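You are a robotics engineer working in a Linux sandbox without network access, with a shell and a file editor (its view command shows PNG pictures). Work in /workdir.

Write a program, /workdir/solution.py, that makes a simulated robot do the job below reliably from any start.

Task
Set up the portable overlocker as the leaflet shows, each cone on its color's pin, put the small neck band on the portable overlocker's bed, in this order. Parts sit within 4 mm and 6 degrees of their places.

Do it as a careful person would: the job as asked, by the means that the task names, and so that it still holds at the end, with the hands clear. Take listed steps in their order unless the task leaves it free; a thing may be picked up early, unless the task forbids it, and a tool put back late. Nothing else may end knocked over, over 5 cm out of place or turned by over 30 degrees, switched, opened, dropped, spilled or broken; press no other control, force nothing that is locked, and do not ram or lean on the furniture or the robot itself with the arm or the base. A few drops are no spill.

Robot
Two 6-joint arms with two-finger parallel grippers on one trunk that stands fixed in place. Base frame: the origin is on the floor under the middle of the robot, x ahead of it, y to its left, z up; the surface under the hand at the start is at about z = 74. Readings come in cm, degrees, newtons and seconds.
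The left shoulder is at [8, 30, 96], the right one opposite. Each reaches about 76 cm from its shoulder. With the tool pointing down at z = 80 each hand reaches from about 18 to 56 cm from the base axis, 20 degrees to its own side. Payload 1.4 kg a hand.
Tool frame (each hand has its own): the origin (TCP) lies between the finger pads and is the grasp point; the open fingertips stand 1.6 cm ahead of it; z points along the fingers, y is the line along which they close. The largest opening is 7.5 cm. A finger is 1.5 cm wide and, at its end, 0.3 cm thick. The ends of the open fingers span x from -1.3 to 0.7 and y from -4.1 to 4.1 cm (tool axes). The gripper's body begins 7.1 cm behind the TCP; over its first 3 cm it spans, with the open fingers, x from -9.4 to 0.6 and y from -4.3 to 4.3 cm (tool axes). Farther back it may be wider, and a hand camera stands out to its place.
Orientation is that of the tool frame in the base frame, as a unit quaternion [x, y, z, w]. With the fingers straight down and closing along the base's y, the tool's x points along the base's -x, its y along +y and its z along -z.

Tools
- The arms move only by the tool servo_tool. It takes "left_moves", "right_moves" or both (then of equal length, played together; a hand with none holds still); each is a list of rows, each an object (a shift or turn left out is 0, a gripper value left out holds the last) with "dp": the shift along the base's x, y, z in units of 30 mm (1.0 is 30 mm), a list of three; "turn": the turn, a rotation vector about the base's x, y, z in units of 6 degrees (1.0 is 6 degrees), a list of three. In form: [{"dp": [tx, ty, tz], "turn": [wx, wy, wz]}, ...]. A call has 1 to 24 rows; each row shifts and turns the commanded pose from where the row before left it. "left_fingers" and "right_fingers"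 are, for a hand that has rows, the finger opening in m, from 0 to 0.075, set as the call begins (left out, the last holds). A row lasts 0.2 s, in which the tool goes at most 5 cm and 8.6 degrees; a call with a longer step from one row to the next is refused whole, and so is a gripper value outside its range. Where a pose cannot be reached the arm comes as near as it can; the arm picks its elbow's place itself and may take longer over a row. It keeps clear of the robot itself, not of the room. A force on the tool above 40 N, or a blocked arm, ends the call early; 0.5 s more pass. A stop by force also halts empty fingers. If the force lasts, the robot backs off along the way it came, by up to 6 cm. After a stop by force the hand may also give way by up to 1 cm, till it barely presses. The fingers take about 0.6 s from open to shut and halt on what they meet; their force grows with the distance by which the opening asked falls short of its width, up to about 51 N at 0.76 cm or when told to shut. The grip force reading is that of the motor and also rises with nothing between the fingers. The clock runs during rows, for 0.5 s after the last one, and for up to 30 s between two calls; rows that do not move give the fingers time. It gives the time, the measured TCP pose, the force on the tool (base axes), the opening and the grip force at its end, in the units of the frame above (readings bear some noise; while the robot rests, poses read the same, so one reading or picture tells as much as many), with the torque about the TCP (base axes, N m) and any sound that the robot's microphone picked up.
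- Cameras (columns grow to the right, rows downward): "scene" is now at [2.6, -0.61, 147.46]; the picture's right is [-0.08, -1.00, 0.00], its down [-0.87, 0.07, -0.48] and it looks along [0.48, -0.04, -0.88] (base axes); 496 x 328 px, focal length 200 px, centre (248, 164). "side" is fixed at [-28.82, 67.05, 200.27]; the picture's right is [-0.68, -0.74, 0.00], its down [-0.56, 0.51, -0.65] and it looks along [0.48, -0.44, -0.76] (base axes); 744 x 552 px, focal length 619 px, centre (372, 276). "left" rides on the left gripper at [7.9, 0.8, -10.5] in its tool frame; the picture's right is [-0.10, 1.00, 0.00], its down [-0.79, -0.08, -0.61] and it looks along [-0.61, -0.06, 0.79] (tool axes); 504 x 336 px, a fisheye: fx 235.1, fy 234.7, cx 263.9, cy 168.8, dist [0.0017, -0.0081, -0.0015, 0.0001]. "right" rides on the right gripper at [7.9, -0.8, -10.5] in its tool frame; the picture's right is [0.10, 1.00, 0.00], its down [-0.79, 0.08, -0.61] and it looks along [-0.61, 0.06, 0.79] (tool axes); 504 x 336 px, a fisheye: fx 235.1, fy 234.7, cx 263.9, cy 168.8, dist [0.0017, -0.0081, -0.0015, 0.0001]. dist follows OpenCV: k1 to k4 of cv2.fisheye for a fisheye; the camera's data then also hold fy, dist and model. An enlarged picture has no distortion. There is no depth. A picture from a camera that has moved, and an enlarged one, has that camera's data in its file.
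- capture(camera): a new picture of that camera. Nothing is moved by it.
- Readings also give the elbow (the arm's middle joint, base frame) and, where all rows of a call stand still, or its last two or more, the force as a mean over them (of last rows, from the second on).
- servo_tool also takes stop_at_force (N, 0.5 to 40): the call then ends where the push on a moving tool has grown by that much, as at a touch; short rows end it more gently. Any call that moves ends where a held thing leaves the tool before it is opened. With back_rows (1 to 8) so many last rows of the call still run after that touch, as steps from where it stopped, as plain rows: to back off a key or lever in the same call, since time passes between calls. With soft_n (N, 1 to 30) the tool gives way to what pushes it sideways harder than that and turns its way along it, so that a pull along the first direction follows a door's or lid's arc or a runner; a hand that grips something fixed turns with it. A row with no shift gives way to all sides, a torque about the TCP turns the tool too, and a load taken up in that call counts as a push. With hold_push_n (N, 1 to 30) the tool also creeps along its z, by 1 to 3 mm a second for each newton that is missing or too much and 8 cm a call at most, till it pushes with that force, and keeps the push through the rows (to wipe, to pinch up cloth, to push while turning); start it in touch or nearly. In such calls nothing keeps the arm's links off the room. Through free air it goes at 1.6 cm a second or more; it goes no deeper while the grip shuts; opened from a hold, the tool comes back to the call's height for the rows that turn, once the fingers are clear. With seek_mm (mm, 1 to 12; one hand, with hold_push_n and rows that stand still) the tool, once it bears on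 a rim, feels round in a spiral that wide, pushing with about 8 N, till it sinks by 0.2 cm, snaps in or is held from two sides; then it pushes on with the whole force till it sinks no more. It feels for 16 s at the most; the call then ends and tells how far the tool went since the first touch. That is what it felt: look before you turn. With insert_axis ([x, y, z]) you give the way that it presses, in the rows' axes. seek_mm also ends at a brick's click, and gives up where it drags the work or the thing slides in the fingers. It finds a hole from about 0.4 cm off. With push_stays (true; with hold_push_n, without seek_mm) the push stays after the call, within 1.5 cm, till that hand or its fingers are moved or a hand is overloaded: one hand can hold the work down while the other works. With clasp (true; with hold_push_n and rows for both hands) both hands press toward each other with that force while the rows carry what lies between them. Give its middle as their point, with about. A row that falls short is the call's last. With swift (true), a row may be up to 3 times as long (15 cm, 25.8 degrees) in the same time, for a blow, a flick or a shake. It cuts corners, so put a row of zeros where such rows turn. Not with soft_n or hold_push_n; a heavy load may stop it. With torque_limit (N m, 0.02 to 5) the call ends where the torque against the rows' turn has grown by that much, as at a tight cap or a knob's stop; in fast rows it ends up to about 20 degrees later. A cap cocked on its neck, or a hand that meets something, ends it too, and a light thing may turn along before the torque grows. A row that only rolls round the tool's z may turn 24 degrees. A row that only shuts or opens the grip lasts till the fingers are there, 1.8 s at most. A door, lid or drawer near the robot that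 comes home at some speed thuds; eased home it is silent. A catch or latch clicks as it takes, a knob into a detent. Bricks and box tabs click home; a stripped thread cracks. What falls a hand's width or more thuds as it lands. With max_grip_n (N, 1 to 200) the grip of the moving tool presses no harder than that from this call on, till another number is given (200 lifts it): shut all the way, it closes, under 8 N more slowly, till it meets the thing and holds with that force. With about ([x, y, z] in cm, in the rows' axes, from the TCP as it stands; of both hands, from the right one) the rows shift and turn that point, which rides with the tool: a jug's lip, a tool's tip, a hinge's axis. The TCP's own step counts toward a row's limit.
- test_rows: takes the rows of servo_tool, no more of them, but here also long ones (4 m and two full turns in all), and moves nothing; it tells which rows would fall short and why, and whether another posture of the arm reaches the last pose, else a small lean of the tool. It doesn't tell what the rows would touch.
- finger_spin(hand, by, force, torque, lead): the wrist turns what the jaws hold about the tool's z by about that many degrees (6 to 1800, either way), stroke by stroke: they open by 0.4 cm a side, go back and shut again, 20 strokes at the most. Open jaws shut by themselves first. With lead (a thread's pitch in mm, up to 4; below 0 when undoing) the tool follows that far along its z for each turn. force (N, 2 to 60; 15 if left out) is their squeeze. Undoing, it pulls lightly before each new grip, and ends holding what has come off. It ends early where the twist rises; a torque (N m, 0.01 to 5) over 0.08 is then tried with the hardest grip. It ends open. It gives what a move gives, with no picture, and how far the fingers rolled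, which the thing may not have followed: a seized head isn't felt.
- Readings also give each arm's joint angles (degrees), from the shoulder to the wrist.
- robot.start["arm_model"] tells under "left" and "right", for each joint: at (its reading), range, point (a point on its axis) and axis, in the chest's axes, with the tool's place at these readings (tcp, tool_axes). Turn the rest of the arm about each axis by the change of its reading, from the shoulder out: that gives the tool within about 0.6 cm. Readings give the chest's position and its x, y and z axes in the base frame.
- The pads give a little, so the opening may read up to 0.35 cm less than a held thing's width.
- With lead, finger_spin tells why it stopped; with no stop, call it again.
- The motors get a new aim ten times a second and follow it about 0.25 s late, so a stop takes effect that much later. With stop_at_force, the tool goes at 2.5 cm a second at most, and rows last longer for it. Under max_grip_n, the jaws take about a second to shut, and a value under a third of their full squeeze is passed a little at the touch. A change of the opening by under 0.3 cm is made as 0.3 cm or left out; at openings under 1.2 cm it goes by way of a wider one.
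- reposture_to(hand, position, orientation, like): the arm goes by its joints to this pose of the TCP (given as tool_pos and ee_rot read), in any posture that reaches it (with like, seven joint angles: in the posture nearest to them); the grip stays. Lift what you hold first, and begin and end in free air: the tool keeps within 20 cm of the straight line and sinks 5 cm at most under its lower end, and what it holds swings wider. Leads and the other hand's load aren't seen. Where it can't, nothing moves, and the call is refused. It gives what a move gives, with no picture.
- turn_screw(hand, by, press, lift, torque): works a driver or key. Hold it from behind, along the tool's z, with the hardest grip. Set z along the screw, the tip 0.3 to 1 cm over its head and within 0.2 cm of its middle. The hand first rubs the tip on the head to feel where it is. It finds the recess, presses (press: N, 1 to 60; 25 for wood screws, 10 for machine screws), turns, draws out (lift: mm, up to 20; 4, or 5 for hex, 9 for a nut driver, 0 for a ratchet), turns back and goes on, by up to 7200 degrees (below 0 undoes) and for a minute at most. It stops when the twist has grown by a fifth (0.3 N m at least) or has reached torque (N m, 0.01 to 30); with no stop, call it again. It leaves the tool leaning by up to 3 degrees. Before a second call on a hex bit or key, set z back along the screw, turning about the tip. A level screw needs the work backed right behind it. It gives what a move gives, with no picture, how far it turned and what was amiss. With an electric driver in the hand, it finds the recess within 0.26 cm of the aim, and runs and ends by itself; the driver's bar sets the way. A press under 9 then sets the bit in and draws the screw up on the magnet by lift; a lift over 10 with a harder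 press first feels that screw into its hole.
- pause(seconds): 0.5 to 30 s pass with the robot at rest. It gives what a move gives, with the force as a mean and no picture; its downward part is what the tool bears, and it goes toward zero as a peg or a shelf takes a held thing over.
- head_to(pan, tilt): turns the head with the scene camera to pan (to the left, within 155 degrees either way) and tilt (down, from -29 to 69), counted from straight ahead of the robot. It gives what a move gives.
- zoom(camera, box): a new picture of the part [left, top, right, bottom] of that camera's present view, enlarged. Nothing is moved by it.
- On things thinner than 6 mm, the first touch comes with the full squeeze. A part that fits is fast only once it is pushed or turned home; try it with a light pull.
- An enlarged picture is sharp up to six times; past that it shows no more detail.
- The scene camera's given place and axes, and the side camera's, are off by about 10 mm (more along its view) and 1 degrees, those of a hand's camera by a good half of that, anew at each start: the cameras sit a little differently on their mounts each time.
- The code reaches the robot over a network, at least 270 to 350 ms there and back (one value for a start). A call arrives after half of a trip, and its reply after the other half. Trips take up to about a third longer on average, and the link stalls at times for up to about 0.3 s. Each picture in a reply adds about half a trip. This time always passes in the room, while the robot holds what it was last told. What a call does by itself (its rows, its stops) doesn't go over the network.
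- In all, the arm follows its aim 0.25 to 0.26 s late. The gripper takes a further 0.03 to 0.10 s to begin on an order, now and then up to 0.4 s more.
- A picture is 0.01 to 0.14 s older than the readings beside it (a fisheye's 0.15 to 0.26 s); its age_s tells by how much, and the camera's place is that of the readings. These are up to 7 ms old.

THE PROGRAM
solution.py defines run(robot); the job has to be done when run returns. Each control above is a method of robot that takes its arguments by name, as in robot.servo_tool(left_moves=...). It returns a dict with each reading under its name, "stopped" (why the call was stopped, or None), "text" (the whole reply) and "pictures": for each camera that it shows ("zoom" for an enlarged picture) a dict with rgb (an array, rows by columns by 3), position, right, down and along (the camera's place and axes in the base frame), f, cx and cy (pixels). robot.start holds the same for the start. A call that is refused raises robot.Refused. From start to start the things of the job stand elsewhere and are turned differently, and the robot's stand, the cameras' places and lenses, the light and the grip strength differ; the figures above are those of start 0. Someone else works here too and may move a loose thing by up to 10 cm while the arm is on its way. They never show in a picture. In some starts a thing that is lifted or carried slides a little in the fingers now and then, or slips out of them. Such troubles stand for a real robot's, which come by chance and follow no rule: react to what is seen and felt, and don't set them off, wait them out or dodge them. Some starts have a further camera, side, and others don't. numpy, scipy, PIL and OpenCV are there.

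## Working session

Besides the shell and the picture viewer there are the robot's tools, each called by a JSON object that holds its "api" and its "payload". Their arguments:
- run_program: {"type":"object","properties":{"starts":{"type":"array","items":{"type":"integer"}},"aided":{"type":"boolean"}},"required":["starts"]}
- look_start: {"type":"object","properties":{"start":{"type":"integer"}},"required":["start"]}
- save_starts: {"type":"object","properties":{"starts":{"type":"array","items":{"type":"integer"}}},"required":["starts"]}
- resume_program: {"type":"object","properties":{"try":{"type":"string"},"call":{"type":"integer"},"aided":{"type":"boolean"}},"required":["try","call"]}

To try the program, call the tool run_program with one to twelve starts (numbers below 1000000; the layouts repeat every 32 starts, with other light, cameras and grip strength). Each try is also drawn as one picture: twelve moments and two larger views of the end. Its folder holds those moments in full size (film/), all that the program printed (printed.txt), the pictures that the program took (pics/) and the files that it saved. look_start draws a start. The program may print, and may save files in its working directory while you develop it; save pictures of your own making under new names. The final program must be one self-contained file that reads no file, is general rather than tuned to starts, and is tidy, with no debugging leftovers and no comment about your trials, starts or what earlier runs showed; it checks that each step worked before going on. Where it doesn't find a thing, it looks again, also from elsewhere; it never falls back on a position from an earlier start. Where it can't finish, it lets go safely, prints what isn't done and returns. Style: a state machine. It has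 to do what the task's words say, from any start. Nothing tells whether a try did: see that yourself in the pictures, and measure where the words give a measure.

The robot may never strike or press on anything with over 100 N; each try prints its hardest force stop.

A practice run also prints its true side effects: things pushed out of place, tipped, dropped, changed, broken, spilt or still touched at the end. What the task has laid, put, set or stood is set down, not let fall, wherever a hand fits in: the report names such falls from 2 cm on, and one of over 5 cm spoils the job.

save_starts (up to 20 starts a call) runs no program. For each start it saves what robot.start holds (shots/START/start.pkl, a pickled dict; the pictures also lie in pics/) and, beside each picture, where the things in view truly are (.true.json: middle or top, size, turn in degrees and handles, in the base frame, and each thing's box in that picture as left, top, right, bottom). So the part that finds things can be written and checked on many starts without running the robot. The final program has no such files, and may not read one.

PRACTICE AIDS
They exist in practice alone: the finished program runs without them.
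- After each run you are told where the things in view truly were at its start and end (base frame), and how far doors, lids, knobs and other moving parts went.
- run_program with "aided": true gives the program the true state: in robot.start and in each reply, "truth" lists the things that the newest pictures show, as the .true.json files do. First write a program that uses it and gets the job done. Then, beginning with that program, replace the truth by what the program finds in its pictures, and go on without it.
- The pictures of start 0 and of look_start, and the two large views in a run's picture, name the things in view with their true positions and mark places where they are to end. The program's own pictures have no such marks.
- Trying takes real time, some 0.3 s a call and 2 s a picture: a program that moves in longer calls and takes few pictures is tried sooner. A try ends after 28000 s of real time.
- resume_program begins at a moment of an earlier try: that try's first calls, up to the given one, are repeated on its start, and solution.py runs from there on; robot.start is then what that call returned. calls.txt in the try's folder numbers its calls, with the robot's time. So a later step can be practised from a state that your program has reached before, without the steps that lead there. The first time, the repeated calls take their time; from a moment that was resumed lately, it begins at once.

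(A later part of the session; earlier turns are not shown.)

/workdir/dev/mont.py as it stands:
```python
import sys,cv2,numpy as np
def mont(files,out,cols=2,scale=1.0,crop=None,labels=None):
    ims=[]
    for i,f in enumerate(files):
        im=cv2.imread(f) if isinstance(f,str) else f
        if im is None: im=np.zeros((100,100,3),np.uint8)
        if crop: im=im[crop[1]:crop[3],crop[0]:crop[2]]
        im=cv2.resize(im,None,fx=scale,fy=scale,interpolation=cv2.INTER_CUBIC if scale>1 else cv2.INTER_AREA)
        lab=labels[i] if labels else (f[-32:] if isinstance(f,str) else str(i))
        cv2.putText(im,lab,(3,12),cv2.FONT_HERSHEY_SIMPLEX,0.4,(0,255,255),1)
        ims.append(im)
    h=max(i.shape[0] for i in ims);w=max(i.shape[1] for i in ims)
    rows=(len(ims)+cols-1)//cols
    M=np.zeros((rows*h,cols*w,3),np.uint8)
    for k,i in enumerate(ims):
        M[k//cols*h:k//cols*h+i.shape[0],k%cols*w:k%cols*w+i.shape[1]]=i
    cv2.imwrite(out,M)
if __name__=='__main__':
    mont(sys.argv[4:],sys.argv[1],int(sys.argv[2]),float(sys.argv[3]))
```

```bash
cd /workdir; cat dev/replay.py; cat dev/lib.py; sed -n 1,200p dev/dbg.py | head -170
```

```text
exec(open('/workdir/dev/lib.py').read())
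class Mouth(Patch): pass
class U(pickle.Unpickler):
    def find_class(self,m,n): return globals()[n] if n in globals() and not m.startswith(('numpy','scipy','builtins','copyreg')) else super().find_class(m,n)
class Run:
    def __init__(s,d):
        s.d=glob.glob(f'/workdir/runs/{d}*')[0]; s.fits=U(open(s.d+'/fits.pkl','rb')).load(); s.files={}
        for f in glob.glob(s.d+'/pics/*.png'):
            if 'side' not in f: s.files[int(cv2.imread(f).sum())]=f
    def pics(s,r):
        out=[]
        for key,pose,white,bl in r['pics']:
            f=s.files[key]; d=json.load(open(f[:-3]+'json')); d['rgb']=cv2.imread(f)[...,::-1].copy()
            p=Picture(d,white); p.pose=pose; p.blockers=bl; out.append(p)
        return out
    def at(s,call): return [r for r in s.fits if r['call']==call]
def is_machine(r): return len(r['body'].shapes)>20
def show(pics,body,others,out,reach=4,half=60,scale=6):
    ims=[]
    for p in pics:
        e=Edges(p,body,others,body.pose.p); off,cl=e.measure(reach)
        im=cv2.resize((255*(p.rgb[...,::-1]/255.)**.7).astype(np.uint8),None,fx=scale,fy=scale,interpolation=cv2.INTER_CUBIC)
        T=lambda u:tuple(np.round((u+.5)*scale-.5).astype(int))
        for u,n,o,c in zip(e.pixels,e.normals,off,cl):
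            cv2.circle(im,T(u),1,(255,0,255),-1); cv2.line(im,T(u),T(u+o*n),(0,255,0) if c>.3 else (0,200,255) if c>.1 else (0,0,255),1); cv2.circle(im,T(u+o*n),2,(0,255,0) if c>.3 else (0,200,255) if c>.1 else (0,0,255),-1)
        c=(e.pixels.min(0)+e.pixels.max(0))/2; h=max(half,int(np.ptp(e.pixels,axis=0).max()/2+8))
        x,y=(c*scale).astype(int); im=cv2.copyMakeBorder(im,*[h*scale]*4,0)[y:y+2*h*scale,x:x+2*h*scale]
        ims.append(cv2.resize(im,(600,600),interpolation=cv2.INTER_AREA))
    return ims
import glob,os
import resource; resource.setrlimit(resource.RLIMIT_AS,(3000<<20,3000<<20)); os.environ["OPENBLAS_NUM_THREADS"]="1"
for f in sorted(glob.glob('/workdir/src/[a-z]_*.py')): exec(compile(open(f).read(),f,'exec'))
import pickle,sys,time,json
sys.path.insert(0,'/workdir/dev')
from mont import mont
np.set_printoptions(suppress=True,precision=2,linewidth=170)
def draw(pic,bodies,scale=1,others=(),gamma=1,shade=True):
    im=(255*(pic.rgb[...,::-1]/255.)**gamma).astype(np.uint8)
    if shade: im[pic.free==0,1]=np.minimum(im[pic.free==0,1],235)+20
    im=cv2.resize(im,None,fx=scale,fy=scale,interpolation=cv2.INTER_CUBIC)
    for b in bodies:
        e=Edges(pic,b,[o for o in bodies if o is not b]+list(others),b.pose.p)
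        for u,w in zip(e.pixels,e.crease):
            cv2.circle(im,tuple(np.round(((u+.5)*scale-.5)*8).astype(int)),7,(255,255,0) if w else (255,0,255),-1,cv2.LINE_AA,3)
    return im
def load(f): return pickle.load(open(f,'rb'))
def first(d): return list(d['pictures'].values())[0]
def toolpose(d,h): return Pose(d[h+'_tool_pos'],Rotation.from_quat(d[h+'_ee_rot']).as_matrix())
import pickle,time,traceback,os
np.set_printoptions(suppress=True,precision=2,linewidth=200)
T0=time.time(); DBG={'n':0,'truth':None,'calls':0}; LOGF=open('log.txt','w')
def say(*a): print(f'[{DBG["calls"]}|{DBG.get("clock",0):.0f}|{time.time()-T0:.0f}]',*a,flush=True,file=LOGF)
_call=Rig.call
def call(self,control,**kw):
    try: r=_call(self,control,**kw)
    except Exception as e: say('REFUSED',control,e); raise
    DBG['calls']+=1; DBG['clock']=r.get('clock',DBG.get('clock',0))
    if r.get('truth') and r.get('pictures'): DBG['truth']=r['truth']
    if r.get('stopped'): say('STOPPED',str(r['stopped'])[:110])
    if 'sound' in r.get('text','').lower(): say('SOUND',[l for l in r['text'].split('\n') if 'sound' in l.lower()])
    DBG['last']=r
    return r
Rig.call=call
def overlay(pic,bodies,tag,others=(),scale=2):
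    im=cv2.resize((255*(pic.rgb[...,::-1]/255.)**.75).astype(np.uint8),None,fx=scale,fy=scale,interpolation=cv2.INTER_CUBIC)
    for b in bodies:
        e=Edges(pic,b,[o for o in bodies if o is not b]+list(others),b.pose.p)
        for u,w in zip(e.pixels,e.crease):
            cv2.circle(im,tuple(np.round(((u+.5)*scale-.5)*8).astype(int)),6,(255,255,0) if w else (255,0,255),-1,cv2.LINE_AA,3)
    cv2.imwrite(f'o{DBG["calls"]:04d}_{tag}.jpg',im,[1,85])
def true_machine():
    for t in DBG['truth'] or []:
        if 'top' in t: DBG['M']=upright(t['top'],t['yaw'])@Pose((11,17,-9.5))
    return DBG.get('M')
def versus(bench,part):
    M=true_machine()
    if M is None: return ''
    mine=bench.machine.pose.local(part.middle); C=[t for t in DBG['truth'] if t['name'].split()[-1]==part.name.split()[-1] and 'centre' in t]
    if not C: return 'untold'
    t=min(C,key=lambda t:norm(M.local(t['centre'])-mine))
    return f"err {mine-M.local(t['centre'])} true tilt {t.get('tilt')} yaw {t.get('yaw')}"
_refit=Bench.refit
def refit(self,part,pictures,cov,search=True,widen=False,pivot=None):
    b=part.pose; q=_refit(self,part,pictures,cov,search,widen,pivot); d=b.twist_to(part.pose)
    say(f'refit {part.name} q{q:.2f} at',self.machine.pose.local(part.pose.p),f't{part.pose.tilt:.1f} y{part.pose.yaw:.1f} d{norm(d[:3]):.2f}/{norm(d[3:]):.1f}',versus(self,part))
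    for i,p in enumerate(pictures): overlay(p,[part.body,self.machine],part.name.split()[-1]+str(i),self.things(part))
    return q
Bench.refit=refit
_learn=Arm.learn
def learn(self,pic,lm,others):
    b=self.tool; f=_learn(self,pic,lm,others); d=b.twist_to(self.tool)
    if f<.5 or norm(d[:3])>.3 or norm(d[3:])>.6 or not self.calibrated: say(f'learn {self.name} q{f:.2f} n{DBG["fit"].agreed:.0f}',d if f else '')
    if not self.calibrated: overlay(pic,[lm],'cal',others,1)
    return f
Arm.learn=learn
_fm=Arm.find_mount
def fm(self,pic):
    q,m=_fm(self,pic); say(f'mount {self.name} q{q:.2f}',self.given_mount.twist_to(m),pic.white); return q,m
Arm.find_mount=fm
_survey=Bench.survey
def survey(self,*a):
    p=_survey(self,*a); overlay(p,[self.machine]+[q.body for q in self.parts if q.pose],'survey',scale=1)
    lost=[q.name for q in self.parts if not q.pose]; say('survey M',self.machine.pose.p,f'{self.machine.pose.yaw:.1f}','lost',lost,'heaps',len(self.heaps))
    return p
Bench.survey=survey
_ex=Bench.examine
def examine(self,part):
    b=part.pose; _ex(self,part); say('examined',b(part.kind.middle),f't{b.tilt:.0f} ->',part.middle,f't{part.pose.tilt:.0f} z',part.pose.R[:,2],versus(self,part))
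Bench.examine=examine
_sh=shows_holes
def shows_holes(p,pose):
    r=_sh(p,pose); say('holes',r,f'facing {unit(p.pose.p-pose.p)@pose.R[:,2]:.2f}'); overlay(p,[Body(extension_shapes(),pose)],'under'); return r
_lower=Hands.lower
def lower(self,part,goal,force,least):
    b=goal.local(part.pose.p); h=_lower(self,part,goal,force,least); say(f'lower F{force} from {b} h {h:.2f}',goal.local(part.pose.p)[:2],part.arm.force.round()); return h
Hands.lower=lower
_bs=Hands.bare_share
def bare_share(self,part):
    r=_bs(self,part); say('BARE',round(float(r),2),[(t['centre'],t['tilt']) for t in DBG['truth'] or [] if 'fittings' in t['name']]); return r
Hands.bare_share=bare_share
_grip=Hands.grip
def grip(self,part,arm,grasp,hold):
    try: _grip(self,part,arm,grasp,hold)
    finally: say('grip',arm.opening,'of',grasp.width)
Hands.grip=grip
_follow=Arm.follow
def follow(self,path,speed):
    ok=_follow(self,path,speed)
    if not ok: say('MISS joints',self.joints,'path',np.round(path).astype(int).tolist(),txt(DBG['last']))
    return ok
Arm.follow=follow
_bring=Bench.bring
def bring(self,part,tool):
    t=time.process_time(); _bring(self,part,tool); d=part.arm.tool.p-tool.p; t=time.process_time()-t
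    if norm(d[:2])>.8 or t>3: say('bring aside',d,f'{t:.0f}s')
Bench.bring=bring
def traced(name):
    f=getattr(Job,name)
    def g(self):
        if name not in('plan','survey'): say('==',name.upper(),self.step.name)
        try: r=f(self)
        except Setback as e: say('!! SETBACK',e); raise
        if name=='plan' and r not in(State.SEARCH,State.EXAMINE):
            l=self.leg; d=lambda s:s and f'{s.cost:.1f}(t{angle_between(s.tool.R[:,2],-Z):.0f} h{heading(s.tool.R[:,2]):.0f})'
            say(f'== PLAN {self.step.name} {l.cost:.1f} {l.arm.name} w{l.grasp.width}',self.part.pose.p,d(l.pick),d(l.place),'final' if l.final else f'via {l.target.p} {l.target.yaw:.0f}/{l.target.tilt:.0f}','air' if l.taker else '','yield' if self.hands.heaps_yield else '')
        return r
    setattr(Job,name,g)
for _s in State:
    if _s is not State.END: traced(_s.name.lower())
def txt(r): return (r['text'].split('clock')[0]+'|'+r['text'].split('head pan')[1][20:]).replace('\n',' ')[:600]
FITS=[]; _fit=fit_pose
def fit_pose(body,pictures,covariance,others=(),pivot=None,search=True,thorough=False):
    pics=[(int(p.rgb.sum()),p.pose,p.white,list(p.blockers)) for p in pictures]
    f=DBG['fit']=_fit(body,pictures,covariance,others,pivot,search,thorough)
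    if pictures[0].rgb.shape[1]<600 and len(FITS)<400: FITS.append(dict(call=DBG['calls'],pics=pics,body=body,cov=covariance,others=list(others),pivot=pivot,search=search,fit=f,truth=DBG['truth']))
    return f
def dump():
    import sys,types
    m=types.ModuleType(__name__); m.__dict__.update(globals()); sys.modules[__name__]=m
    pickle.dump(FITS,open('fits.pkl','wb'))
_run=run
def run(robot):
    try: _run(robot)
    finally: dump(); print(f'real {time.time()-T0:.0f}s, cpu {time.process_time():.0f}s, {DBG["calls"]} calls, {__import__("resource").getrusage(0).ru_maxrss>>10} MB')
SETBACKS_A_STEP=int(5)
import io,base64
def snapshot(job):
    import sys,types
    m=types.ModuleType(__name__); m.__dict__.update(globals()); sys.modules[__name__]=m
    kinds=[s.kind for s in job.steps]
    class P(pickle.Pickler):
        def persistent_id(s,o):
            if o is job.robot: return 'robot'
            if isinstance(o,Kind): return kinds.index(o)
    with open(f'snap{DBG["calls"]}.pkl','wb') as f: P(f).dump(job.__dict__)
def restore(job,data):
    kinds=[s.kind for s in job.steps]; robot=job.robot
    class U(pickle.Unpickler):
        def persistent_load(s,k): return robot if k=='robot' else kinds[k]
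        def find_class(s,m,n): return globals()[n] if n in globals() and not m.startswith(('numpy','scipy','builtins','copyreg')) else super().find_class(m,n)
    job.__dict__.update(U(io.BytesIO(data)).load())
_plan=Job.plan
def plan(self):
    snapshot(self); return _plan(self)
Job.plan=plan
RESUME=None
_init=Job.__init__
def init(self,robot):
    if RESUME is None: return _init(self,robot)
    class Fake: start=RESUME_START
    _init(self,Fake); self.robot=robot; restore(self,base64.b64decode(RESUME[1])); DBG['calls']=RESUME[0]
    Job.start=lambda self:State.PLAN
Job.__init__=init
```

```bash
cd /workdir; cat src/i_robot.py; ls runs/067_start150/pics | head -20; ls dev; ls shots | tr '\n' ' '
```

```text
# --------------------------------------------------------------------------- driving the robot

STILL = {'dp': [0, 0, 0]}
MAX_ROWS = 24
GUARD = 25  # N; a force that the joints' friction does not feign
CREEP = 0.04  # cm a row for each newton of push
PANORAMA_SCALE = 3


class Setback(Exception):
    """A step did not work as planned."""


def row_of(twist):
    return {'dp': [float(v) / 3 for v in twist[:3]], 'turn': [float(v) / 6 for v in twist[3:]]}


def exposed_like(whole, tile):
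    """The pixels of an enlarged picture, made as bright as they are in the whole one."""
    rgb, scale = np.asarray(tile['rgb'], np.float32), tile['f'] / whole.f[0]
    warp = np.c_[scale * np.eye(2), np.array([tile['cx'], tile['cy']]) - 0.5 - scale * whole.c]
    model = cv2.warpAffine(whole.image, warp, rgb.shape[1::-1], borderMode=cv2.BORDER_REPLICATE)
    wanted, present = (cv2.GaussianBlur(image.mean(2), (0, 0), 25) + 1 for image in (model, rgb))
    return np.clip(rgb * (wanted / present)[..., None], 0, 255).astype(np.uint8)


class Arm(Reach):
    """An arm with its gripper and camera."""

    def __init__(self, rig, name, side):
        super().__init__(side)
        self.rig, self.name, self.joints = rig, name, None
        self.note(rig.robot.start)
        self.mount = self.given_mount = self.reading.inv() @ Picture(rig.robot.start['pictures'][name]).given
        self.white, self.calibrated = None, False
        self.exit = None  # the pose to which the hand draws back from close quarters

    def note(self, reply):
        """Takes over the readings; what was learnt of the last posture fades as the arm leaves it."""
        turn = Rotation.from_quat(reply[self.name + '_ee_rot']).as_matrix()
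        self.reading = Pose(reply[self.name + '_tool_pos'], turn)
        self.opening, self.force = reply[self.name + '_opening'], np.array(reply[self.name + '_force'])
        before, self.joints = self.joints, joints_for(self.side, self.reading.p, self.reading.R)[0][0]
        if before is not None and norm(self.joints - before) > 0.15:
            fading = np.ones(len(self.errors))
            fading[-6:] = 0.97 * np.exp(-norm(self.joints - before) / 30)
            self.errors = self.errors * fading
            self.doubt = self.doubt * np.outer(fading, fading) + np.diag(1 - fading ** 2)

    @property
    def modes(self):
        return Posture(self.side, self.joints).error_modes()[0]

    @property
    def tool(self):
        return self.reading.moved(self.modes @ self.errors)

    def bodies(self):
        """The hand, and the links with the camera, where they are now."""
        centres, radii = self.balls(self.joints, self.opening)
        chosen = np.r_[:len(LINK_RADII), -5:0]
        return [Body(hand_shapes(round(self.opening, 1)), self.tool), Body([Balls(centres[0, chosen], radii[chosen])])]

    def send(self, rows, opening=None, **options):
        if opening is not None:
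            options[self.name + '_fingers'] = float(np.clip(opening, 0, MAX_OPENING)) / 100
        return self.rig.call('servo_tool', **{self.name + '_moves': rows}, **options)

    def fingers(self, opening, **options):
        return self.send([STILL] * 3, opening, **options)

    def follow(self, path, speed):
        """Runs along joint waypoints at about speed cm a row, slower at ends and bends; tells if the hand arrived."""
        fine = np.vstack([a + np.outer(np.arange(50) / 50, b - a) for a, b in zip(path, path[1:])] + [path[-1]])
        posture = Posture(self.side, fine)
        turns = np.linalg.norm(spin_of(posture.R[1:] @ posture.R[:-1].transpose(0, 2, 1)), axis=1)
        shifts, bending = np.linalg.norm(np.diff(posture.p, axis=0), axis=1), np.abs(np.diff(fine[:, :3], axis=0)).max(1)
        steps = np.max([shifts, turns / 2, bending / 1.8], axis=0) / speed
        done = np.cumsum(steps) - steps / 2
        legs = np.diff(posture.p[::50], axis=0)
        bends = [done[50 * k] for k in range(1, len(legs)) if angle_between(legs[k - 1], legs[k]) > 40]
        steps = steps / np.clip(np.sqrt(np.abs(done[:, None] - [0, *bends, steps.sum()]).min(1) / 1.5), 0.35, 1)
        clock = np.r_[0, np.cumsum(steps)]
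        ticks = np.linspace(0, clock[-1], int(clock[-1]) + 2)[1:]
        posture = Posture(self.side, np.array([np.interp(ticks, clock, column) for column in fine.T]).T)
        poses = [Pose(p, R) for p, R in zip(posture.p, posture.R)]
        for batch in np.array_split(np.arange(len(poses)), -(-len(poses) // MAX_ROWS)):
            stops = [self.reading] + [poses[k] for k in batch]
            reply = self.send([row_of(a.twist_to(b)) for a, b in zip(stops, stops[1:])])
            miss = self.reading.twist_to(stops[-1])
            if reply['stopped']:
                reached = np.argmin([norm(pose.p - self.reading.p) for pose in stops])
                self.exit = stops[max(reached - 3, 0)].moved(self.modes @ self.errors)
            if reply['stopped'] or norm(miss[:3]) > 1.5 or norm(miss[3:]) > 4:
                return False
        return True

    def posture_for(self, target):
        """The joint readings at which the true tool is at the target."""
        joints, room = self.joints_to(target.p[None], target.R[None])
        if room[0] < -2:
            raise Setback('out of reach of the %s arm' % self.name)
        return joints[0]

    def twist_to(self, target):
        """The change of the reading that brings the true tool to the target."""
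        posture = Posture(self.side, self.posture_for(target))
        return self.reading.twist_to(Pose(posture.p[0], posture.R[0]))

    def glide(self, target, speed=1.5, **options):
        """Goes straight to the target at speed cm a row."""
        twist = self.twist_to(target)
        count = min(int(max(norm(twist[:3]), norm(twist[3:]) / 2.5) / speed) + 1, MAX_ROWS)
        return self.send([row_of(twist / count)] * count, **options)

    def settle(self, target):
        """Glides to the target, and again while the hand lies off; tells if it got there."""
        for _ in range(3):
            if self.glide(target, stop_at_force=GUARD)['stopped']:
                return False
            if norm(self.tool.p - target.p) < 0.2:
                break
        return norm(self.tool.p - target.p) < 0.7

    def creep(self, depth, push):
        """Sinks till the hand bears on something with this push, or by about depth."""
        floor, sunk = self.tool.p[2] - depth, np.inf
        while sunk > 0.1 and self.tool.p[2] > floor:
            before = self.tool.p[2]
            count = int(np.clip((before - floor) / (CREEP * push), 6, MAX_ROWS))
            self.send([STILL] * count, hold_push_n=push, insert_axis=[0, 0, -1])
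            sunk = before - self.tool.p[2]

    def picture(self):
        """A picture of the hand's camera, taken when the arm has come to rest."""
        place = self.reading(self.given_mount.p)
        for _ in range(4):
            picture = Picture(self.rig.call('capture', camera=self.name)['pictures'][self.name], self.white)
            if norm(picture.given.p - place) < 0.08:
                break
            place = picture.given.p
            self.rig.call('pause', seconds=0.5)
        picture.blockers = [self.bodies()[0], *self.rig.other(self).bodies()]
        self.place(picture)
        return picture

    def close_up(self, picture, point, half):
        """An enlargement round a point of the picture that was just taken."""
        centre = np.clip(picture.project(point), half, np.array(picture.free.shape[::-1]) - half)
        enlarged = Picture(self.rig.enlarged(self.name, centre - half, 2 * half), picture.white)
        enlarged.blockers = list(picture.blockers)
        self.place(enlarged)
        return enlarged

    def place(self, picture):
        """Gives a picture that was taken in the present posture its true place."""
        picture.pose = (picture.given @ self.given_mount.inv()).moved(self.modes @ self.errors) @ self.mount
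        picture.blockers[0] = self.bodies()[0]

    def find_mount(self, picture):
        """Finds from the fingers' outline where the camera truly sits; tells how well that fitted."""
        picture.pose, blockers, picture.blockers = self.given_mount, picture.blockers, []
        fit = fit_pose(Body(finger_edges(self.opening)), [picture], spread(0.55, 0.4), pivot=self.given_mount.p)
        picture.blockers = blockers
        return fit.quality, fit.pose.inv() @ self.given_mount

    def learn(self, picture, landmark, others):
        """Corrects the error modes by how a body of known place lies in the hand's picture; a poor fit widens the doubt."""
        modes, tool, best, needed = self.modes, self.tool, None, 0.3
        for doubt in (self.doubt, self.doubt + 0.08 * np.eye(len(self.doubt))):
            span = modes @ doubt @ modes.T
            unsure = np.trace(span[:3, :3]) > 0.15 or np.trace(span[3:, 3:]) > 0.8
            fit = fit_pose(landmark, [picture], span, others, tool.p, search=unsure)
            if fit.quality > needed and fit.agreed > (35 if unsure else 25):
                best = fit, doubt, span
            if fit.quality > 0.6:
                break
            needed = max(fit.quality + 0.1, 0.35)
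        if not best:
            return 0.0
        fit, doubt, span = best
        link = doubt @ modes.T
        self.errors = self.errors + link @ np.linalg.solve(span, tool.twist_to(landmark.pose @ fit.pose.inv() @ tool))
        self.doubt = doubt - link @ fit.information @ np.linalg.solve(np.eye(6) + span @ fit.information, link.T)
        self.place(picture)
        return fit.quality


class Rig:
    """The robot's arms and its scene camera."""

    def __init__(self, robot):
        self.robot = robot
        self.arms = [Arm(self, 'left', 1), Arm(self, 'right', -1)]
        self.askew = Pose()  # the scene camera's true pose in its given one
        self.view = None  # its last whole picture

    def other(self, arm):
        return self.arms[arm is self.arms[0]]

    def call(self, control, **arguments):
        reply = getattr(self.robot, control)(**arguments)
        if 'left_tool_pos' in reply:
            for arm in self.arms:
                arm.note(reply)
        return reply

    def enlarged(self, camera, corner, size):
        return self.call('zoom', camera=camera, box=[float(v) for v in np.r_[corner, corner + size]])['pictures']['zoom']

    def place(self, picture):
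        """Gives a picture of the scene camera its true place, and the arms that stand in its way."""
        picture.pose = picture.given @ self.askew
        picture.blockers = [body for arm in self.arms for body in arm.bodies()]
        return picture

    def close_up(self, point):
        """The scene camera's sharpest picture round a point."""
        size = np.array(self.view.free.shape[::-1])
        corner = np.clip(self.view.project(point) - size / 12, 0, size * 5 / 6)
        return self.place(Picture(self.enlarged('scene', corner, size / 6)))

    def panorama(self, points):
        """One sharp picture of the scene camera that holds these points, put together from enlarged ones."""
        whole = self.view = self.place(Picture(self.call('capture', camera='scene')['pictures']['scene']))
        pixels, size = whole.project(points), np.array(whole.free.shape[::-1])
        low, high = np.clip(pixels.min(0), 0, size), np.clip(pixels.max(0), 0, size)
        tile = size / PANORAMA_SCALE
        counts = np.clip(np.ceil((high - low) / tile - 0.1), 1, PANORAMA_SCALE).astype(int)
        corner = np.clip((low + high - counts * tile) / 2, 0, size - counts * tile)
        tiles = [[self.enlarged('scene', corner + tile * (column, row), tile) for column in range(counts[0])]
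                 for row in range(counts[1])]
        rgb = np.vstack([np.hstack([exposed_like(whole, t) for t in row]) for row in tiles])
        return self.place(Picture({**tiles[0][0], 'rgb': rgb}))
000_left.json
000_left.png
000_right.json
000_right.png
000_scene.json
000_scene.png
000_side.json
000_side.png
015_scene.json
015_scene.png
016_zoom.json
016_zoom.png
017_zoom.json
017_zoom.png
018_zoom.json
018_zoom.png
019_zoom.json
019_zoom.png
020_zoom.json
020_zoom.png
aid.py
arm1.py
arm2.py
ba1.py
ba2.py
bands.py
bench.py
bias.py
build.py
catch.py
chk.py
dbg.py
ed.py
feas.py
feas2.py
fing1.py
grip0.py
kin0.py
lg
lib.py
mach0.py
mbench.py
mk
mont.py
off.py
pfit.py
pick0.py
reheld.py
replay.py
slips.py
sm
sv.py
sv2.py
sv3.py
svtest.py
view0.py
x1.py
x10.py
x11.py
x12.py
x13.py
x2.py
x3.py
x4.py
x5.py
x6.py
x7.py
x8.py
x9.py
x_board.py
x_cfg.py
x_cor.py
x_drop.py
x_ext.py
x_faces.py
x_first.py
x_plumb.py
x_rel.py
x_rock.py
x_slip.py
x_wig.py
0 1 10 11 12 13 14 15 16 17 18 19 2 20 21 22 23 24 25 26 27 28 29 3 30 31 4 5 6 7 8 9 
```

```bash
cd /workdir; cat dev/sv3.py | head -60; echo ------; cat dev/svtest.py | head -40; echo -----; cat src/l_job.py
```

```text
# replays a later survey: RUN@call (the survey that ended at that call), with the snapshot before it
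exec(open('/workdir/dev/off.py').read().split("if __name__")[0])
exec(open('/workdir/dev/sv2.py').read().split('exec(open')[1].split('\n',1)[1].split('def bench')[0])
def later(run,snap,nth=-1,lose=None):
    job=restore(run,snap); b=job.hands
    scenes=sorted(glob.glob(f'/workdir/runs/{run}/pics/*_scene.png')); files=sorted(glob.glob(f'/workdir/runs/{run}/pics/*.png'))
    it=iter(files[files.index(scenes[nth]):])
    b.rig.robot.capture=lambda camera:{'pictures':{'scene':pic(next(it))}}
    b.rig.robot.zoom=lambda camera,box:{'pictures':{'zoom':pic(next(it))}}
    for arm in job.arms: arm.joints=PARKED.copy(); P=Posture(arm.side,PARKED); arm.reading=Pose(P.p[0],P.R[0])
    for p in b.parts:
        if lose in p.name: p.handled=True; p.lose(); part=p
    t=time.time(); picture=b.survey(False); t=time.time()-t
    print(run,f'{t:.0f}s',part.pose and (part.middle,f'tilt {part.pose.tilt:.0f} xup {part.pose.R[2,0]:.2f} score {part.score:.2f}'))
    return job,part,picture
------
exec(open('/workdir/dev/sv.py').read())
class FakeRig:
    def __init__(s,D):
        s.D=D; s.askew=Pose(); s.arms=[]
    def panorama(s,pts):
        p=Picture(equalised(s.D)[0]); p.pose=p.given@s.askew
        J=s.D['joints']; bl=[]
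        for side,j in zip((1,-1),J):
            r=Reach(side); c,rad=r.balls(np.array(j),3.0); ch=np.r_[:len(LINK_RADII),-5:0]; P=Posture(side,np.array(j))
            bl+=[Body(hand_shapes(3.0),Pose(P.p[0],P.R[0])),Body([Balls(c[0,ch],rad[ch])])]
        p.blockers=bl; return p
def bench_for(D):
    steps=[s for st in leaflet() for s in st]
    global Rig
    keep=Rig; Rig=lambda robot:FakeRig(D)
    try: b=Hands(None,[Part(s.name,s.kind) for s in steps])
    finally: Rig=keep
    return b,steps
def test(f,save=True):
    D=load(f); T=uniq(D['truth']); M=trueM(T); b,steps=bench_for(D); t=time.time(); p=b.survey(); t=time.time()-t
    out=[]
    for part in b.parts:
        if not part.pose: out.append(f'{part.name}:LOST'); continue
        C=[u for u in T if u['name'].split()[-1]==part.name.split()[-1] and 'centre' in u]
        mine=b.machine.pose.local(part.middle); e=min((norm(mine-M.local(u['centre'])) for u in C),default=-1)
        out.append(f'{part.name.split()[0][:3]}{part.name.split()[-1][:2]} {part.score:.2f}/{e:.1f}'+('L' if part.pose.tilt>45 else '')+('!!' if e>1.2 else ''))
    print(stno(f),f'{t:.1f}s',' '.join(out),'H',len(b.heaps),flush=True)
    if save: cv2.imwrite(f'/workdir/tmp/sv{stno(f)}.jpg',draw(p,[b.machine]+[q.body for q in b.parts if q.pose],shade=False))
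    return b,p
if __name__=='__main__':
    for f in SV:
        if len(sys.argv)<2 or str(stno(f)) in sys.argv[1:]: test(f)
-----


# --------------------------------------------------------------------------- the job

class Step:
    """A part of this kind goes to its seat, a pose in the machine's frame.

    It meets its guide mouth above the seat, and is let go at most drop above the seat.
    A witness helps where the hand's own camera cannot tell well enough where the part is.
    With a corner it goes in with that one first.
    Where no hand can bring it in level, it may go in at one of its leans, which are poses in the seat's frame.
    """

    def __init__(self, name, kind, seat, mouth, drop=0.0, witness=None, corner=None, leans=()):
        self.name, self.kind, self.seat, self.corner = name, kind, seat, corner
        self.mouth, self.drop, self.witness, self.leans = mouth, drop, witness, [Pose(), *leans]
        self.rise = mouth - drop + 1.8  # so far over where it is let go, the part is clear of its guide
        self.part, self.setbacks = None, 0


def leaflet():
    """The stages of the job in their order; within a stage the order is free."""
    holder, far_corner = holder_kind(), np.array([5.2, -1.95, 0])
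    on_end = [Pose(4.2 * end * X, spin(40 * end * Y)) @ Pose(-5.2 * end * X) for end in (1, -1)]
    return [
        [Step('bed extension', extension_kind(), upright((-13.1, -17, BASE_TOP), 90), 1.4, 1.4, Witness.HEAD)],
        [Step('trim catcher', catcher_kind(), Pose((9.74, -29.74, 1.2)), 1.05, 0.0, Witness.HEAD, far_corner, on_end)],
        [Step('cone holder', holder, Pose((x, 0, PLATE_TOP)), 7.5) for x in PINS.values()],
        [Step(colour + ' cone', cone_kind(colour), Pose((x, 0, 3.9)), 7.1) for colour, x in PINS.items()],
        [Step('thread tree', tree_kind(), Pose((0, 0, PLATE_TOP)), 3.2, witness=Witness.HAND)],
        [Step('neck band', band_kind(), upright((-10.6, -17, BED_TOP), 90), 3.0)]]


State = Enum('State', 'START SURVEY CALIBRATE EXAMINE PLAN SEARCH APPROACH GRASP CARRY SEAT SET_DOWN HAND_OVER '
                      'CHECK RECOVER PUT_AWAY GIVE_UP END')
SETBACKS_A_STEP = 10


class Job:
    """The state machine; each state has a method that does its work and returns the next state."""

    def __init__(self, robot):
        self.robot, self.stages = robot, leaflet()
        self.steps = [step for stage in self.stages for step in stage]
        self.hands = Hands(robot, [Part(step.name, step.kind) for step in self.steps])
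        self.arms = self.hands.rig.arms
        self.step, self.part, self.leg, self.hold, self.lean = self.steps[0], None, None, None, Pose()
        self.setbacks_in_hand = 0

    def run(self):
        state = State.START
        while state is not State.END:
            try:
                state = getattr(self, state.name.lower())()
            except (Setback, self.robot.Refused) as trouble:
                print('setback:', trouble)
                self.step.setbacks += 1
                state = State.RECOVER if self.step.setbacks < SETBACKS_A_STEP + 5 else State.END
        undone = [step.name for step in self.steps if not step.part]
        print('not done: ' + ', '.join(undone) if undone else 'all done')

    @property
    def goal(self):
        return self.hands.machine.pose @ self.step.seat

    @property
    def held(self):
        return next((part for part in self.hands.parts if part.arm), None)

    def start(self):
        for arm in self.arms:
            self.hands.unfold(arm)
        return State.SURVEY

    def survey(self):
        if not self.hands.machine:
            pan, tilt = HEAD_POSES[self.step.setbacks % len(HEAD_POSES)]
            self.hands.rig.call('head_to', pan=pan, tilt=tilt)
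        for arm in self.arms:
            self.hands.park(arm)
        self.hands.survey(self.step.part is not None)
        if all(step.part for step in self.steps):
            return State.END
        return State.PLAN if all(arm.calibrated for arm in self.arms) else State.CALIBRATE

    def calibrate(self):
        for arm in self.arms[::-1]:
            if not arm.calibrated:
                self.hands.calibrate(arm)
                self.hands.park(arm)
        return State.PLAN

    def plan(self):
        """Chooses the next step of the present stage, a part for it, and the first leg of its way."""
        hands = self.hands
        if self.step.setbacks > SETBACKS_A_STEP + 1 and not self.step.part:
            raise Setback('the %s has taken too many attempts' % self.step.name)
        for self.part in hands.parts:
            if self.part.pose and self.part.ambiguous and not self.held:
                return State.EXAMINE
        steps = next(todo for stage in self.stages for todo in [[step for step in stage if not step.part]] if todo)
        busy = [self.held] if self.held else [part for part in hands.parts if part.seen_close and part.pose and not part.seat]
        for self.lean, hands.heaps_yield, self.step in product(steps[0].leans, (False, True), steps):
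            parts = [part for part in busy or hands.parts if part.kind is self.step.kind and part.pose and not part.seat]
            for self.part in sorted(parts, key=lambda part: -part.pose.p[0]):
                self.leg = self.planner().plan(hands.table_stops(self.part), hands.air_stops(self.part))
                if self.leg:
                    return State.CARRY if self.part.arm else State.APPROACH
        for self.step, self.part in product(steps, hands.parts):
            if self.part.kind is self.step.kind and not self.part.pose and not busy:
                return State.SEARCH
        self.step = steps[0]
        for part in hands.parts:
            if part.kind is self.step.kind and part.pose and not (part.seat or part.arm) and part.score < SURE:
                hands.doubt_place(part)
        raise Setback('no way to bring the %s to its place' % self.step.name)

    def planner(self):
        part, step = self.part, self.step
        held = part.arm and Hold(part.arm, part.grasp.at(part.grip.inv()), None, 0.0)
        return Planner(self.arms, part.kind, part.pose, self.goal.shifted(step.drop * Z) @ self.lean, step.rise,
                       self.hands.scenery(part), held)

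    def search(self):
        if not self.hands.search(self.part):
            self.step.setbacks += 3
            raise Setback('the %s is nowhere to be seen' % self.part.name)
        return State.PLAN

    def examine(self):
        self.hands.examine(self.part)
        return State.SURVEY

    def approach(self):
        hands, part, leg = self.hands, self.part, self.leg
        hands.park(hands.rig.other(leg.arm))
        self.hold = part.pose.inv() @ leg.pick.tool
        as_planned = hands.approach(part, leg.arm, leg.grasp, leg.pick)
        return State.CHECK if part.sits_at(self.goal) else State.GRASP if as_planned else State.PLAN

    def grasp(self):
        hands, part, leg = self.hands, self.part, self.leg
        hands.close_in(part, leg.arm, self.hold, leg.pick.way, leg.grasp.opening < leg.grasp.width + 0.5)
        hands.grip(part, leg.arm, leg.grasp, self.hold)
        self.setbacks_in_hand = 0
        if part.kind.stand and part.pose.tilt < 10:
            hands.draw_out(part, leg.pick.way)
        else:
            hands.lift(part, part.kind.lift)
        hands.see_held(part, search=True)
        return State.CARRY

    def carry(self):
        hands, part, leg = self.hands, self.part, self.leg
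        hands.park(hands.rig.other(leg.arm))
        rise = self.step.rise if leg.final else 0 if leg.taker else part.kind.lift
        hands.bring(part, hands.tool_for(part, leg.target.shifted(rise * Z), leg.place.tool))
        hands.see_held(part, search=True)
        if leg.final:
            return State.SEAT
        self.step.setbacks += 1
        return State.HAND_OVER if leg.taker else State.SET_DOWN

    def seat(self):
        hands, part = self.hands, self.part
        if part.kind.soft:
            hands.put_down(part, self.goal)
        else:
            hands.insert(part, self.step, self.goal @ self.lean)
        if self.step.drop:
            hands.drop_in(part, self.goal)
        elif self.lean.tilt > 10:
            hands.tip_in(part, self.goal)
        elif part.kind.stand:
            hands.stand_plumb(part, self.goal.p)
        hands.let_go(part, self.leg.arm, self.leg.place.way)
        return State.CHECK

    def check(self):
        """Looks whether the part is in its place; one that is not will be taken anew."""
        hands, part = self.hands, self.part
        part.seen_close, part.score = False, 0.0
        if not (hands.check_cloth(part, self.leg.arm) if part.kind.soft else hands.check_seat(part, self.leg.arm, self.goal)):
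            raise Setback('the %s is not in its place' % part.name)
        self.step.part, part.seat, part.pose = part, self.step.seat, self.goal
        for arm in self.arms:
            arm.disfavour = 0.0
        return State.SURVEY

    def set_down(self):
        self.hands.put_down(self.part, self.leg.target)
        self.hands.let_go(self.part, self.leg.arm, self.leg.place.way)
        self.part.pose = self.part.kind.settled(self.part.pose)
        if not self.part.kind.boxy:
            self.part.lose()
        return State.SURVEY

    def hand_over(self):
        hands, part, giver, taker = self.hands, self.part, self.leg.arm, self.leg.taker
        hold, opening = self.leg.target.inv() @ taker.site.tool, part.grasp.opening
        if not part.kind.round and (part.pose.R.T @ self.leg.target.R)[0, 0] < 0:
            hold = Pose(R=spin(180 * Z)) @ hold
        part.seen_close = False
        hands.approach(part, taker.arm, taker.grasp, taker.site)
        hands.close_in(part, taker.arm, hold, taker.site.way)
        hands.grip(part, taker.arm, taker.grasp, hold)
        giver.fingers(opening)
        giver.exit, taker.arm.exit = giver.tool.shifted(self.leg.place.way), None
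        hands.withdraw(giver)
        hands.see_held(part, search=True)
        hands.park(giver)
        return State.PLAN

    def recover(self):
        """Takes stock after a setback: a part that fell is lost, and one that keeps making trouble is put away."""
        if self.held:
            self.hands.rig.call('pause', seconds=1.0)
            if self.held.arm.opening < SHUT:
                self.held.lose()
        for arm in sorted(self.arms, key=lambda arm: self.hands.load(arm) is not None):
            self.hands.withdraw(arm)
        if self.leg:
            self.leg.grasp.cost += 0.3
            self.leg.arm.disfavour += 0.15
        self.setbacks_in_hand += 1
        spent = self.step.setbacks >= SETBACKS_A_STEP
        if self.held and (spent or self.setbacks_in_hand > 1) and self.step.setbacks < SETBACKS_A_STEP + 2:
            return State.PUT_AWAY
        if spent or not self.held:
            return State.GIVE_UP if spent else State.SURVEY
        self.hands.see_held(self.held, search=True)
        return State.PLAN

    def put_away(self):
        """Sets the held part down on the table, or back into its stand, so that it can be taken anew."""
        hands, part = self.hands, self.held
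        self.part = part
        hands.park(hands.rig.other(part.arm))
        in_stand = [hands.block.pose] if part.kind.stand else []
        for stop in in_stand + sorted(hands.table_stops(part), key=lambda stop: stop.tilt // 10):
            planner = self.planner()
            site = best_site(part.arm, part.kind, planner.held.grasp, stop, part.kind.lift,
                             [body for body in planner.obstacles if body is not hands.block or stop not in in_stand], True)
            if site:
                hands.go(part.arm, site.tool.shifted(part.kind.lift * Z))
                if stop in in_stand:
                    hands.insert(part, self.step, stop)
                else:
                    hands.put_down(part, stop)
                arm = part.arm
                hands.let_go(part, arm, site.way)
                hands.park(arm)
                part.lose()
                return State.RECOVER
        raise Setback('no place to put the %s down' % part.name)

    def give_up(self):
        """Lowers what is still held till it rests, lets go, and takes the arms away."""
        part = self.held
        if part:
            part.arm.creep(min(part.pose(part.kind.skin)[:, 2]) - TABLE_TOP, 2)
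            self.hands.let_go(part, part.arm, APPROACH * unit(Z - part.arm.tool.R[:, 2]))
        for arm in self.arms:
            self.hands.park(arm)
        return State.END


def run(robot):
    Job(robot).run()
```

```bash
cd /workdir; cat dev/sv2.py | head -40; cat dev/off.py; ls runs | wc -l; du -sh runs; df -h . | tail -1
```

```text
# replays the first survey of run folders; truth from shots of the same layout
exec(open('/workdir/dev/lib.py').read())
def pic(f):
    d=json.load(open(f[:-3]+'json')); d['rgb']=cv2.imread(f)[...,::-1].copy(); return d
def truth(n):
    T=[]
    for f in glob.glob(f'/workdir/shots/{n%32}/pics/*.true.json'):
        for t in json.load(open(f))['things']:
            if not any(t['name']==u['name'] and t.get('centre')==u.get('centre') and t.get('top')==u.get('top') for u in T): T.append(t)
    return T
def bench(run):
    files=sorted(f for f in glob.glob(f'{run}/pics/*.png') if not os.path.basename(f).startswith('000'))
    it=iter(files)
    class Fake:
        start=load('/workdir/shots/0/start.pkl')
        class Refused(Exception): pass
        def capture(camera): return {'pictures':{'scene':pic(next(it))}}
        def zoom(camera,box): return {'pictures':{'zoom':pic(next(it))}}
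    job=Job(Fake)
    for arm in job.arms: arm.bodies=lambda:[]
    return job
def test(run,save=False):
    n=int(run.split('start')[-1]); T=truth(n); job=bench(run); b=job.hands; t=time.time(); p=b.survey(True); t=time.time()-t
    M=[upright(t['top'],t['yaw'])@Pose((11,17,-9.5)) for t in T if 'top' in t][0]; out=[]
    for part in b.parts:
        if not part.pose: out.append(f'{part.name}:LOST'); continue
        C=[u for u in T if u['name'].split()[-1]==part.name.split()[-1] and 'centre' in u]
        mine=b.machine.pose.local(part.middle); e=min((norm(mine-M.local(u['centre'])) for u in C),default=-1)
        out.append(f'{part.name.split()[-1][:2]}{100*part.score:.0f}'+('L' if part.pose.tilt>45 else '')+(f'!!{e:.1f}' if e>1.2 else ''))
    print(run.split('/')[-1],f'{t:.0f}s',' '.join(out),'H',len(b.heaps),flush=True)
    if save: cv2.imwrite(f'/workdir/tmp/sv{n}.jpg',draw(p,[b.machine]+[q.body for q in b.parts if q.pose],shade=False))
    return b,p
if __name__=='__main__':
    for a in sys.argv[1:]:
        for run in sorted(glob.glob(f'/workdir/runs/{a}*')): test(run)
# offline: restore a snapshot as a Job without robot
exec(open('/workdir/dev/lib.py').read())
import io
def restore(run,call=None):
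    d=glob.glob(f'/workdir/runs/{run}')[0]; st=load('/workdir/shots/0/start.pkl')
    class Fake:
        start=st
        class Refused(Exception): pass
    job=Job(Fake); kinds=[s.kind for s in job.steps]
    class U(pickle.Unpickler):
        def persistent_load(s,k): return Fake if k=='robot' else kinds[k]
        def find_class(s,m,n): return globals()[n] if n in globals() and not m.startswith(('numpy','scipy','builtins','copyreg')) else super().find_class(m,n)
    job.__dict__.update(U(open(f'{d}/snap{call}.pkl','rb')).load())
    for s in job.steps:
        s.__dict__.setdefault('corner',None)
        if not hasattr(s,'rise'): s.rise=s.mouth-s.drop+1.8
    for a in job.arms: a.__dict__.setdefault('disfavour',0.)
    return job
def snaps(run): return sorted(int(f.split('snap')[-1][:-4]) for f in glob.glob(f'/workdir/runs/{run}/snap*'))
def dsc(s): return s and f'{s.cost:.1f}(t{angle_between(s.tool.R[:,2],-Z):.0f} h{heading(s.tool.R[:,2]):.0f})'
def course(job,arm,a,b,opening,part=None,grip=None):
    t=time.time(); c=Course(arm,a,b,opening,job.hands.obstacles(arm,part),part and grip(part.kind.skin)); p=c.find(job.hands.generator,2.)
    if p is None: return f'NONE {time.time()-t:.1f}s gaps {c.end_gaps}'
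    p=np.array(p); fine=np.vstack([np.linspace(u,v,10) for u,v in zip(p,p[1:])]); P=Posture(arm.side,fine)
    return f'{len(p)}pt {travel(p[1:],p[:-1]).sum():.0f}/{travel(a,b):.0f} x{P.p[:,0].min():.0f} z{P.p[:,2].max():.0f} {time.time()-t:.1f}s'
def rehearse(job):
    t=time.time()
    try: job.plan()
    except Setback as e: return f'{e} {time.time()-t:.0f}s'
    l,part,arm=job.leg,job.part,job.leg.arm
    s=f"{job.step.name[-7:]} {l.cost:.1f} {arm.name[0]} w{l.grasp.width} {dsc(l.pick)} {dsc(l.place)} {'' if l.final else 'air' if l.taker else 'table'} {time.time()-t:.0f}s"
    if l.pick:
        grip=l.pick.tool.inv()@part.pose; rise=job.step.rise if l.final else 0 if l.taker else part.kind.lift
        s+=' | '+course(job,arm,arm.joints,arm.posture_for(l.pick.tool.shifted(l.pick.way)),l.grasp.opening)
        s+=' | '+course(job,arm,arm.posture_for(l.pick.tool.shifted(part.kind.lift*Z)),arm.posture_for(l.place.tool.shifted(rise*Z)),l.grasp.width,part,grip)
    return s
if __name__=='__main__' and len(sys.argv)>1:
    for a in sys.argv[1:]:
        run,calls=(a.split('@')+[''])[:2]
        for c in map(int,calls.split(',')) if calls else snaps(run): print(run[9:],c,rehearse(restore(run,c)),flush=True)
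112
28G	runs
/dev/vda        252G   29G   53G  36% /
```

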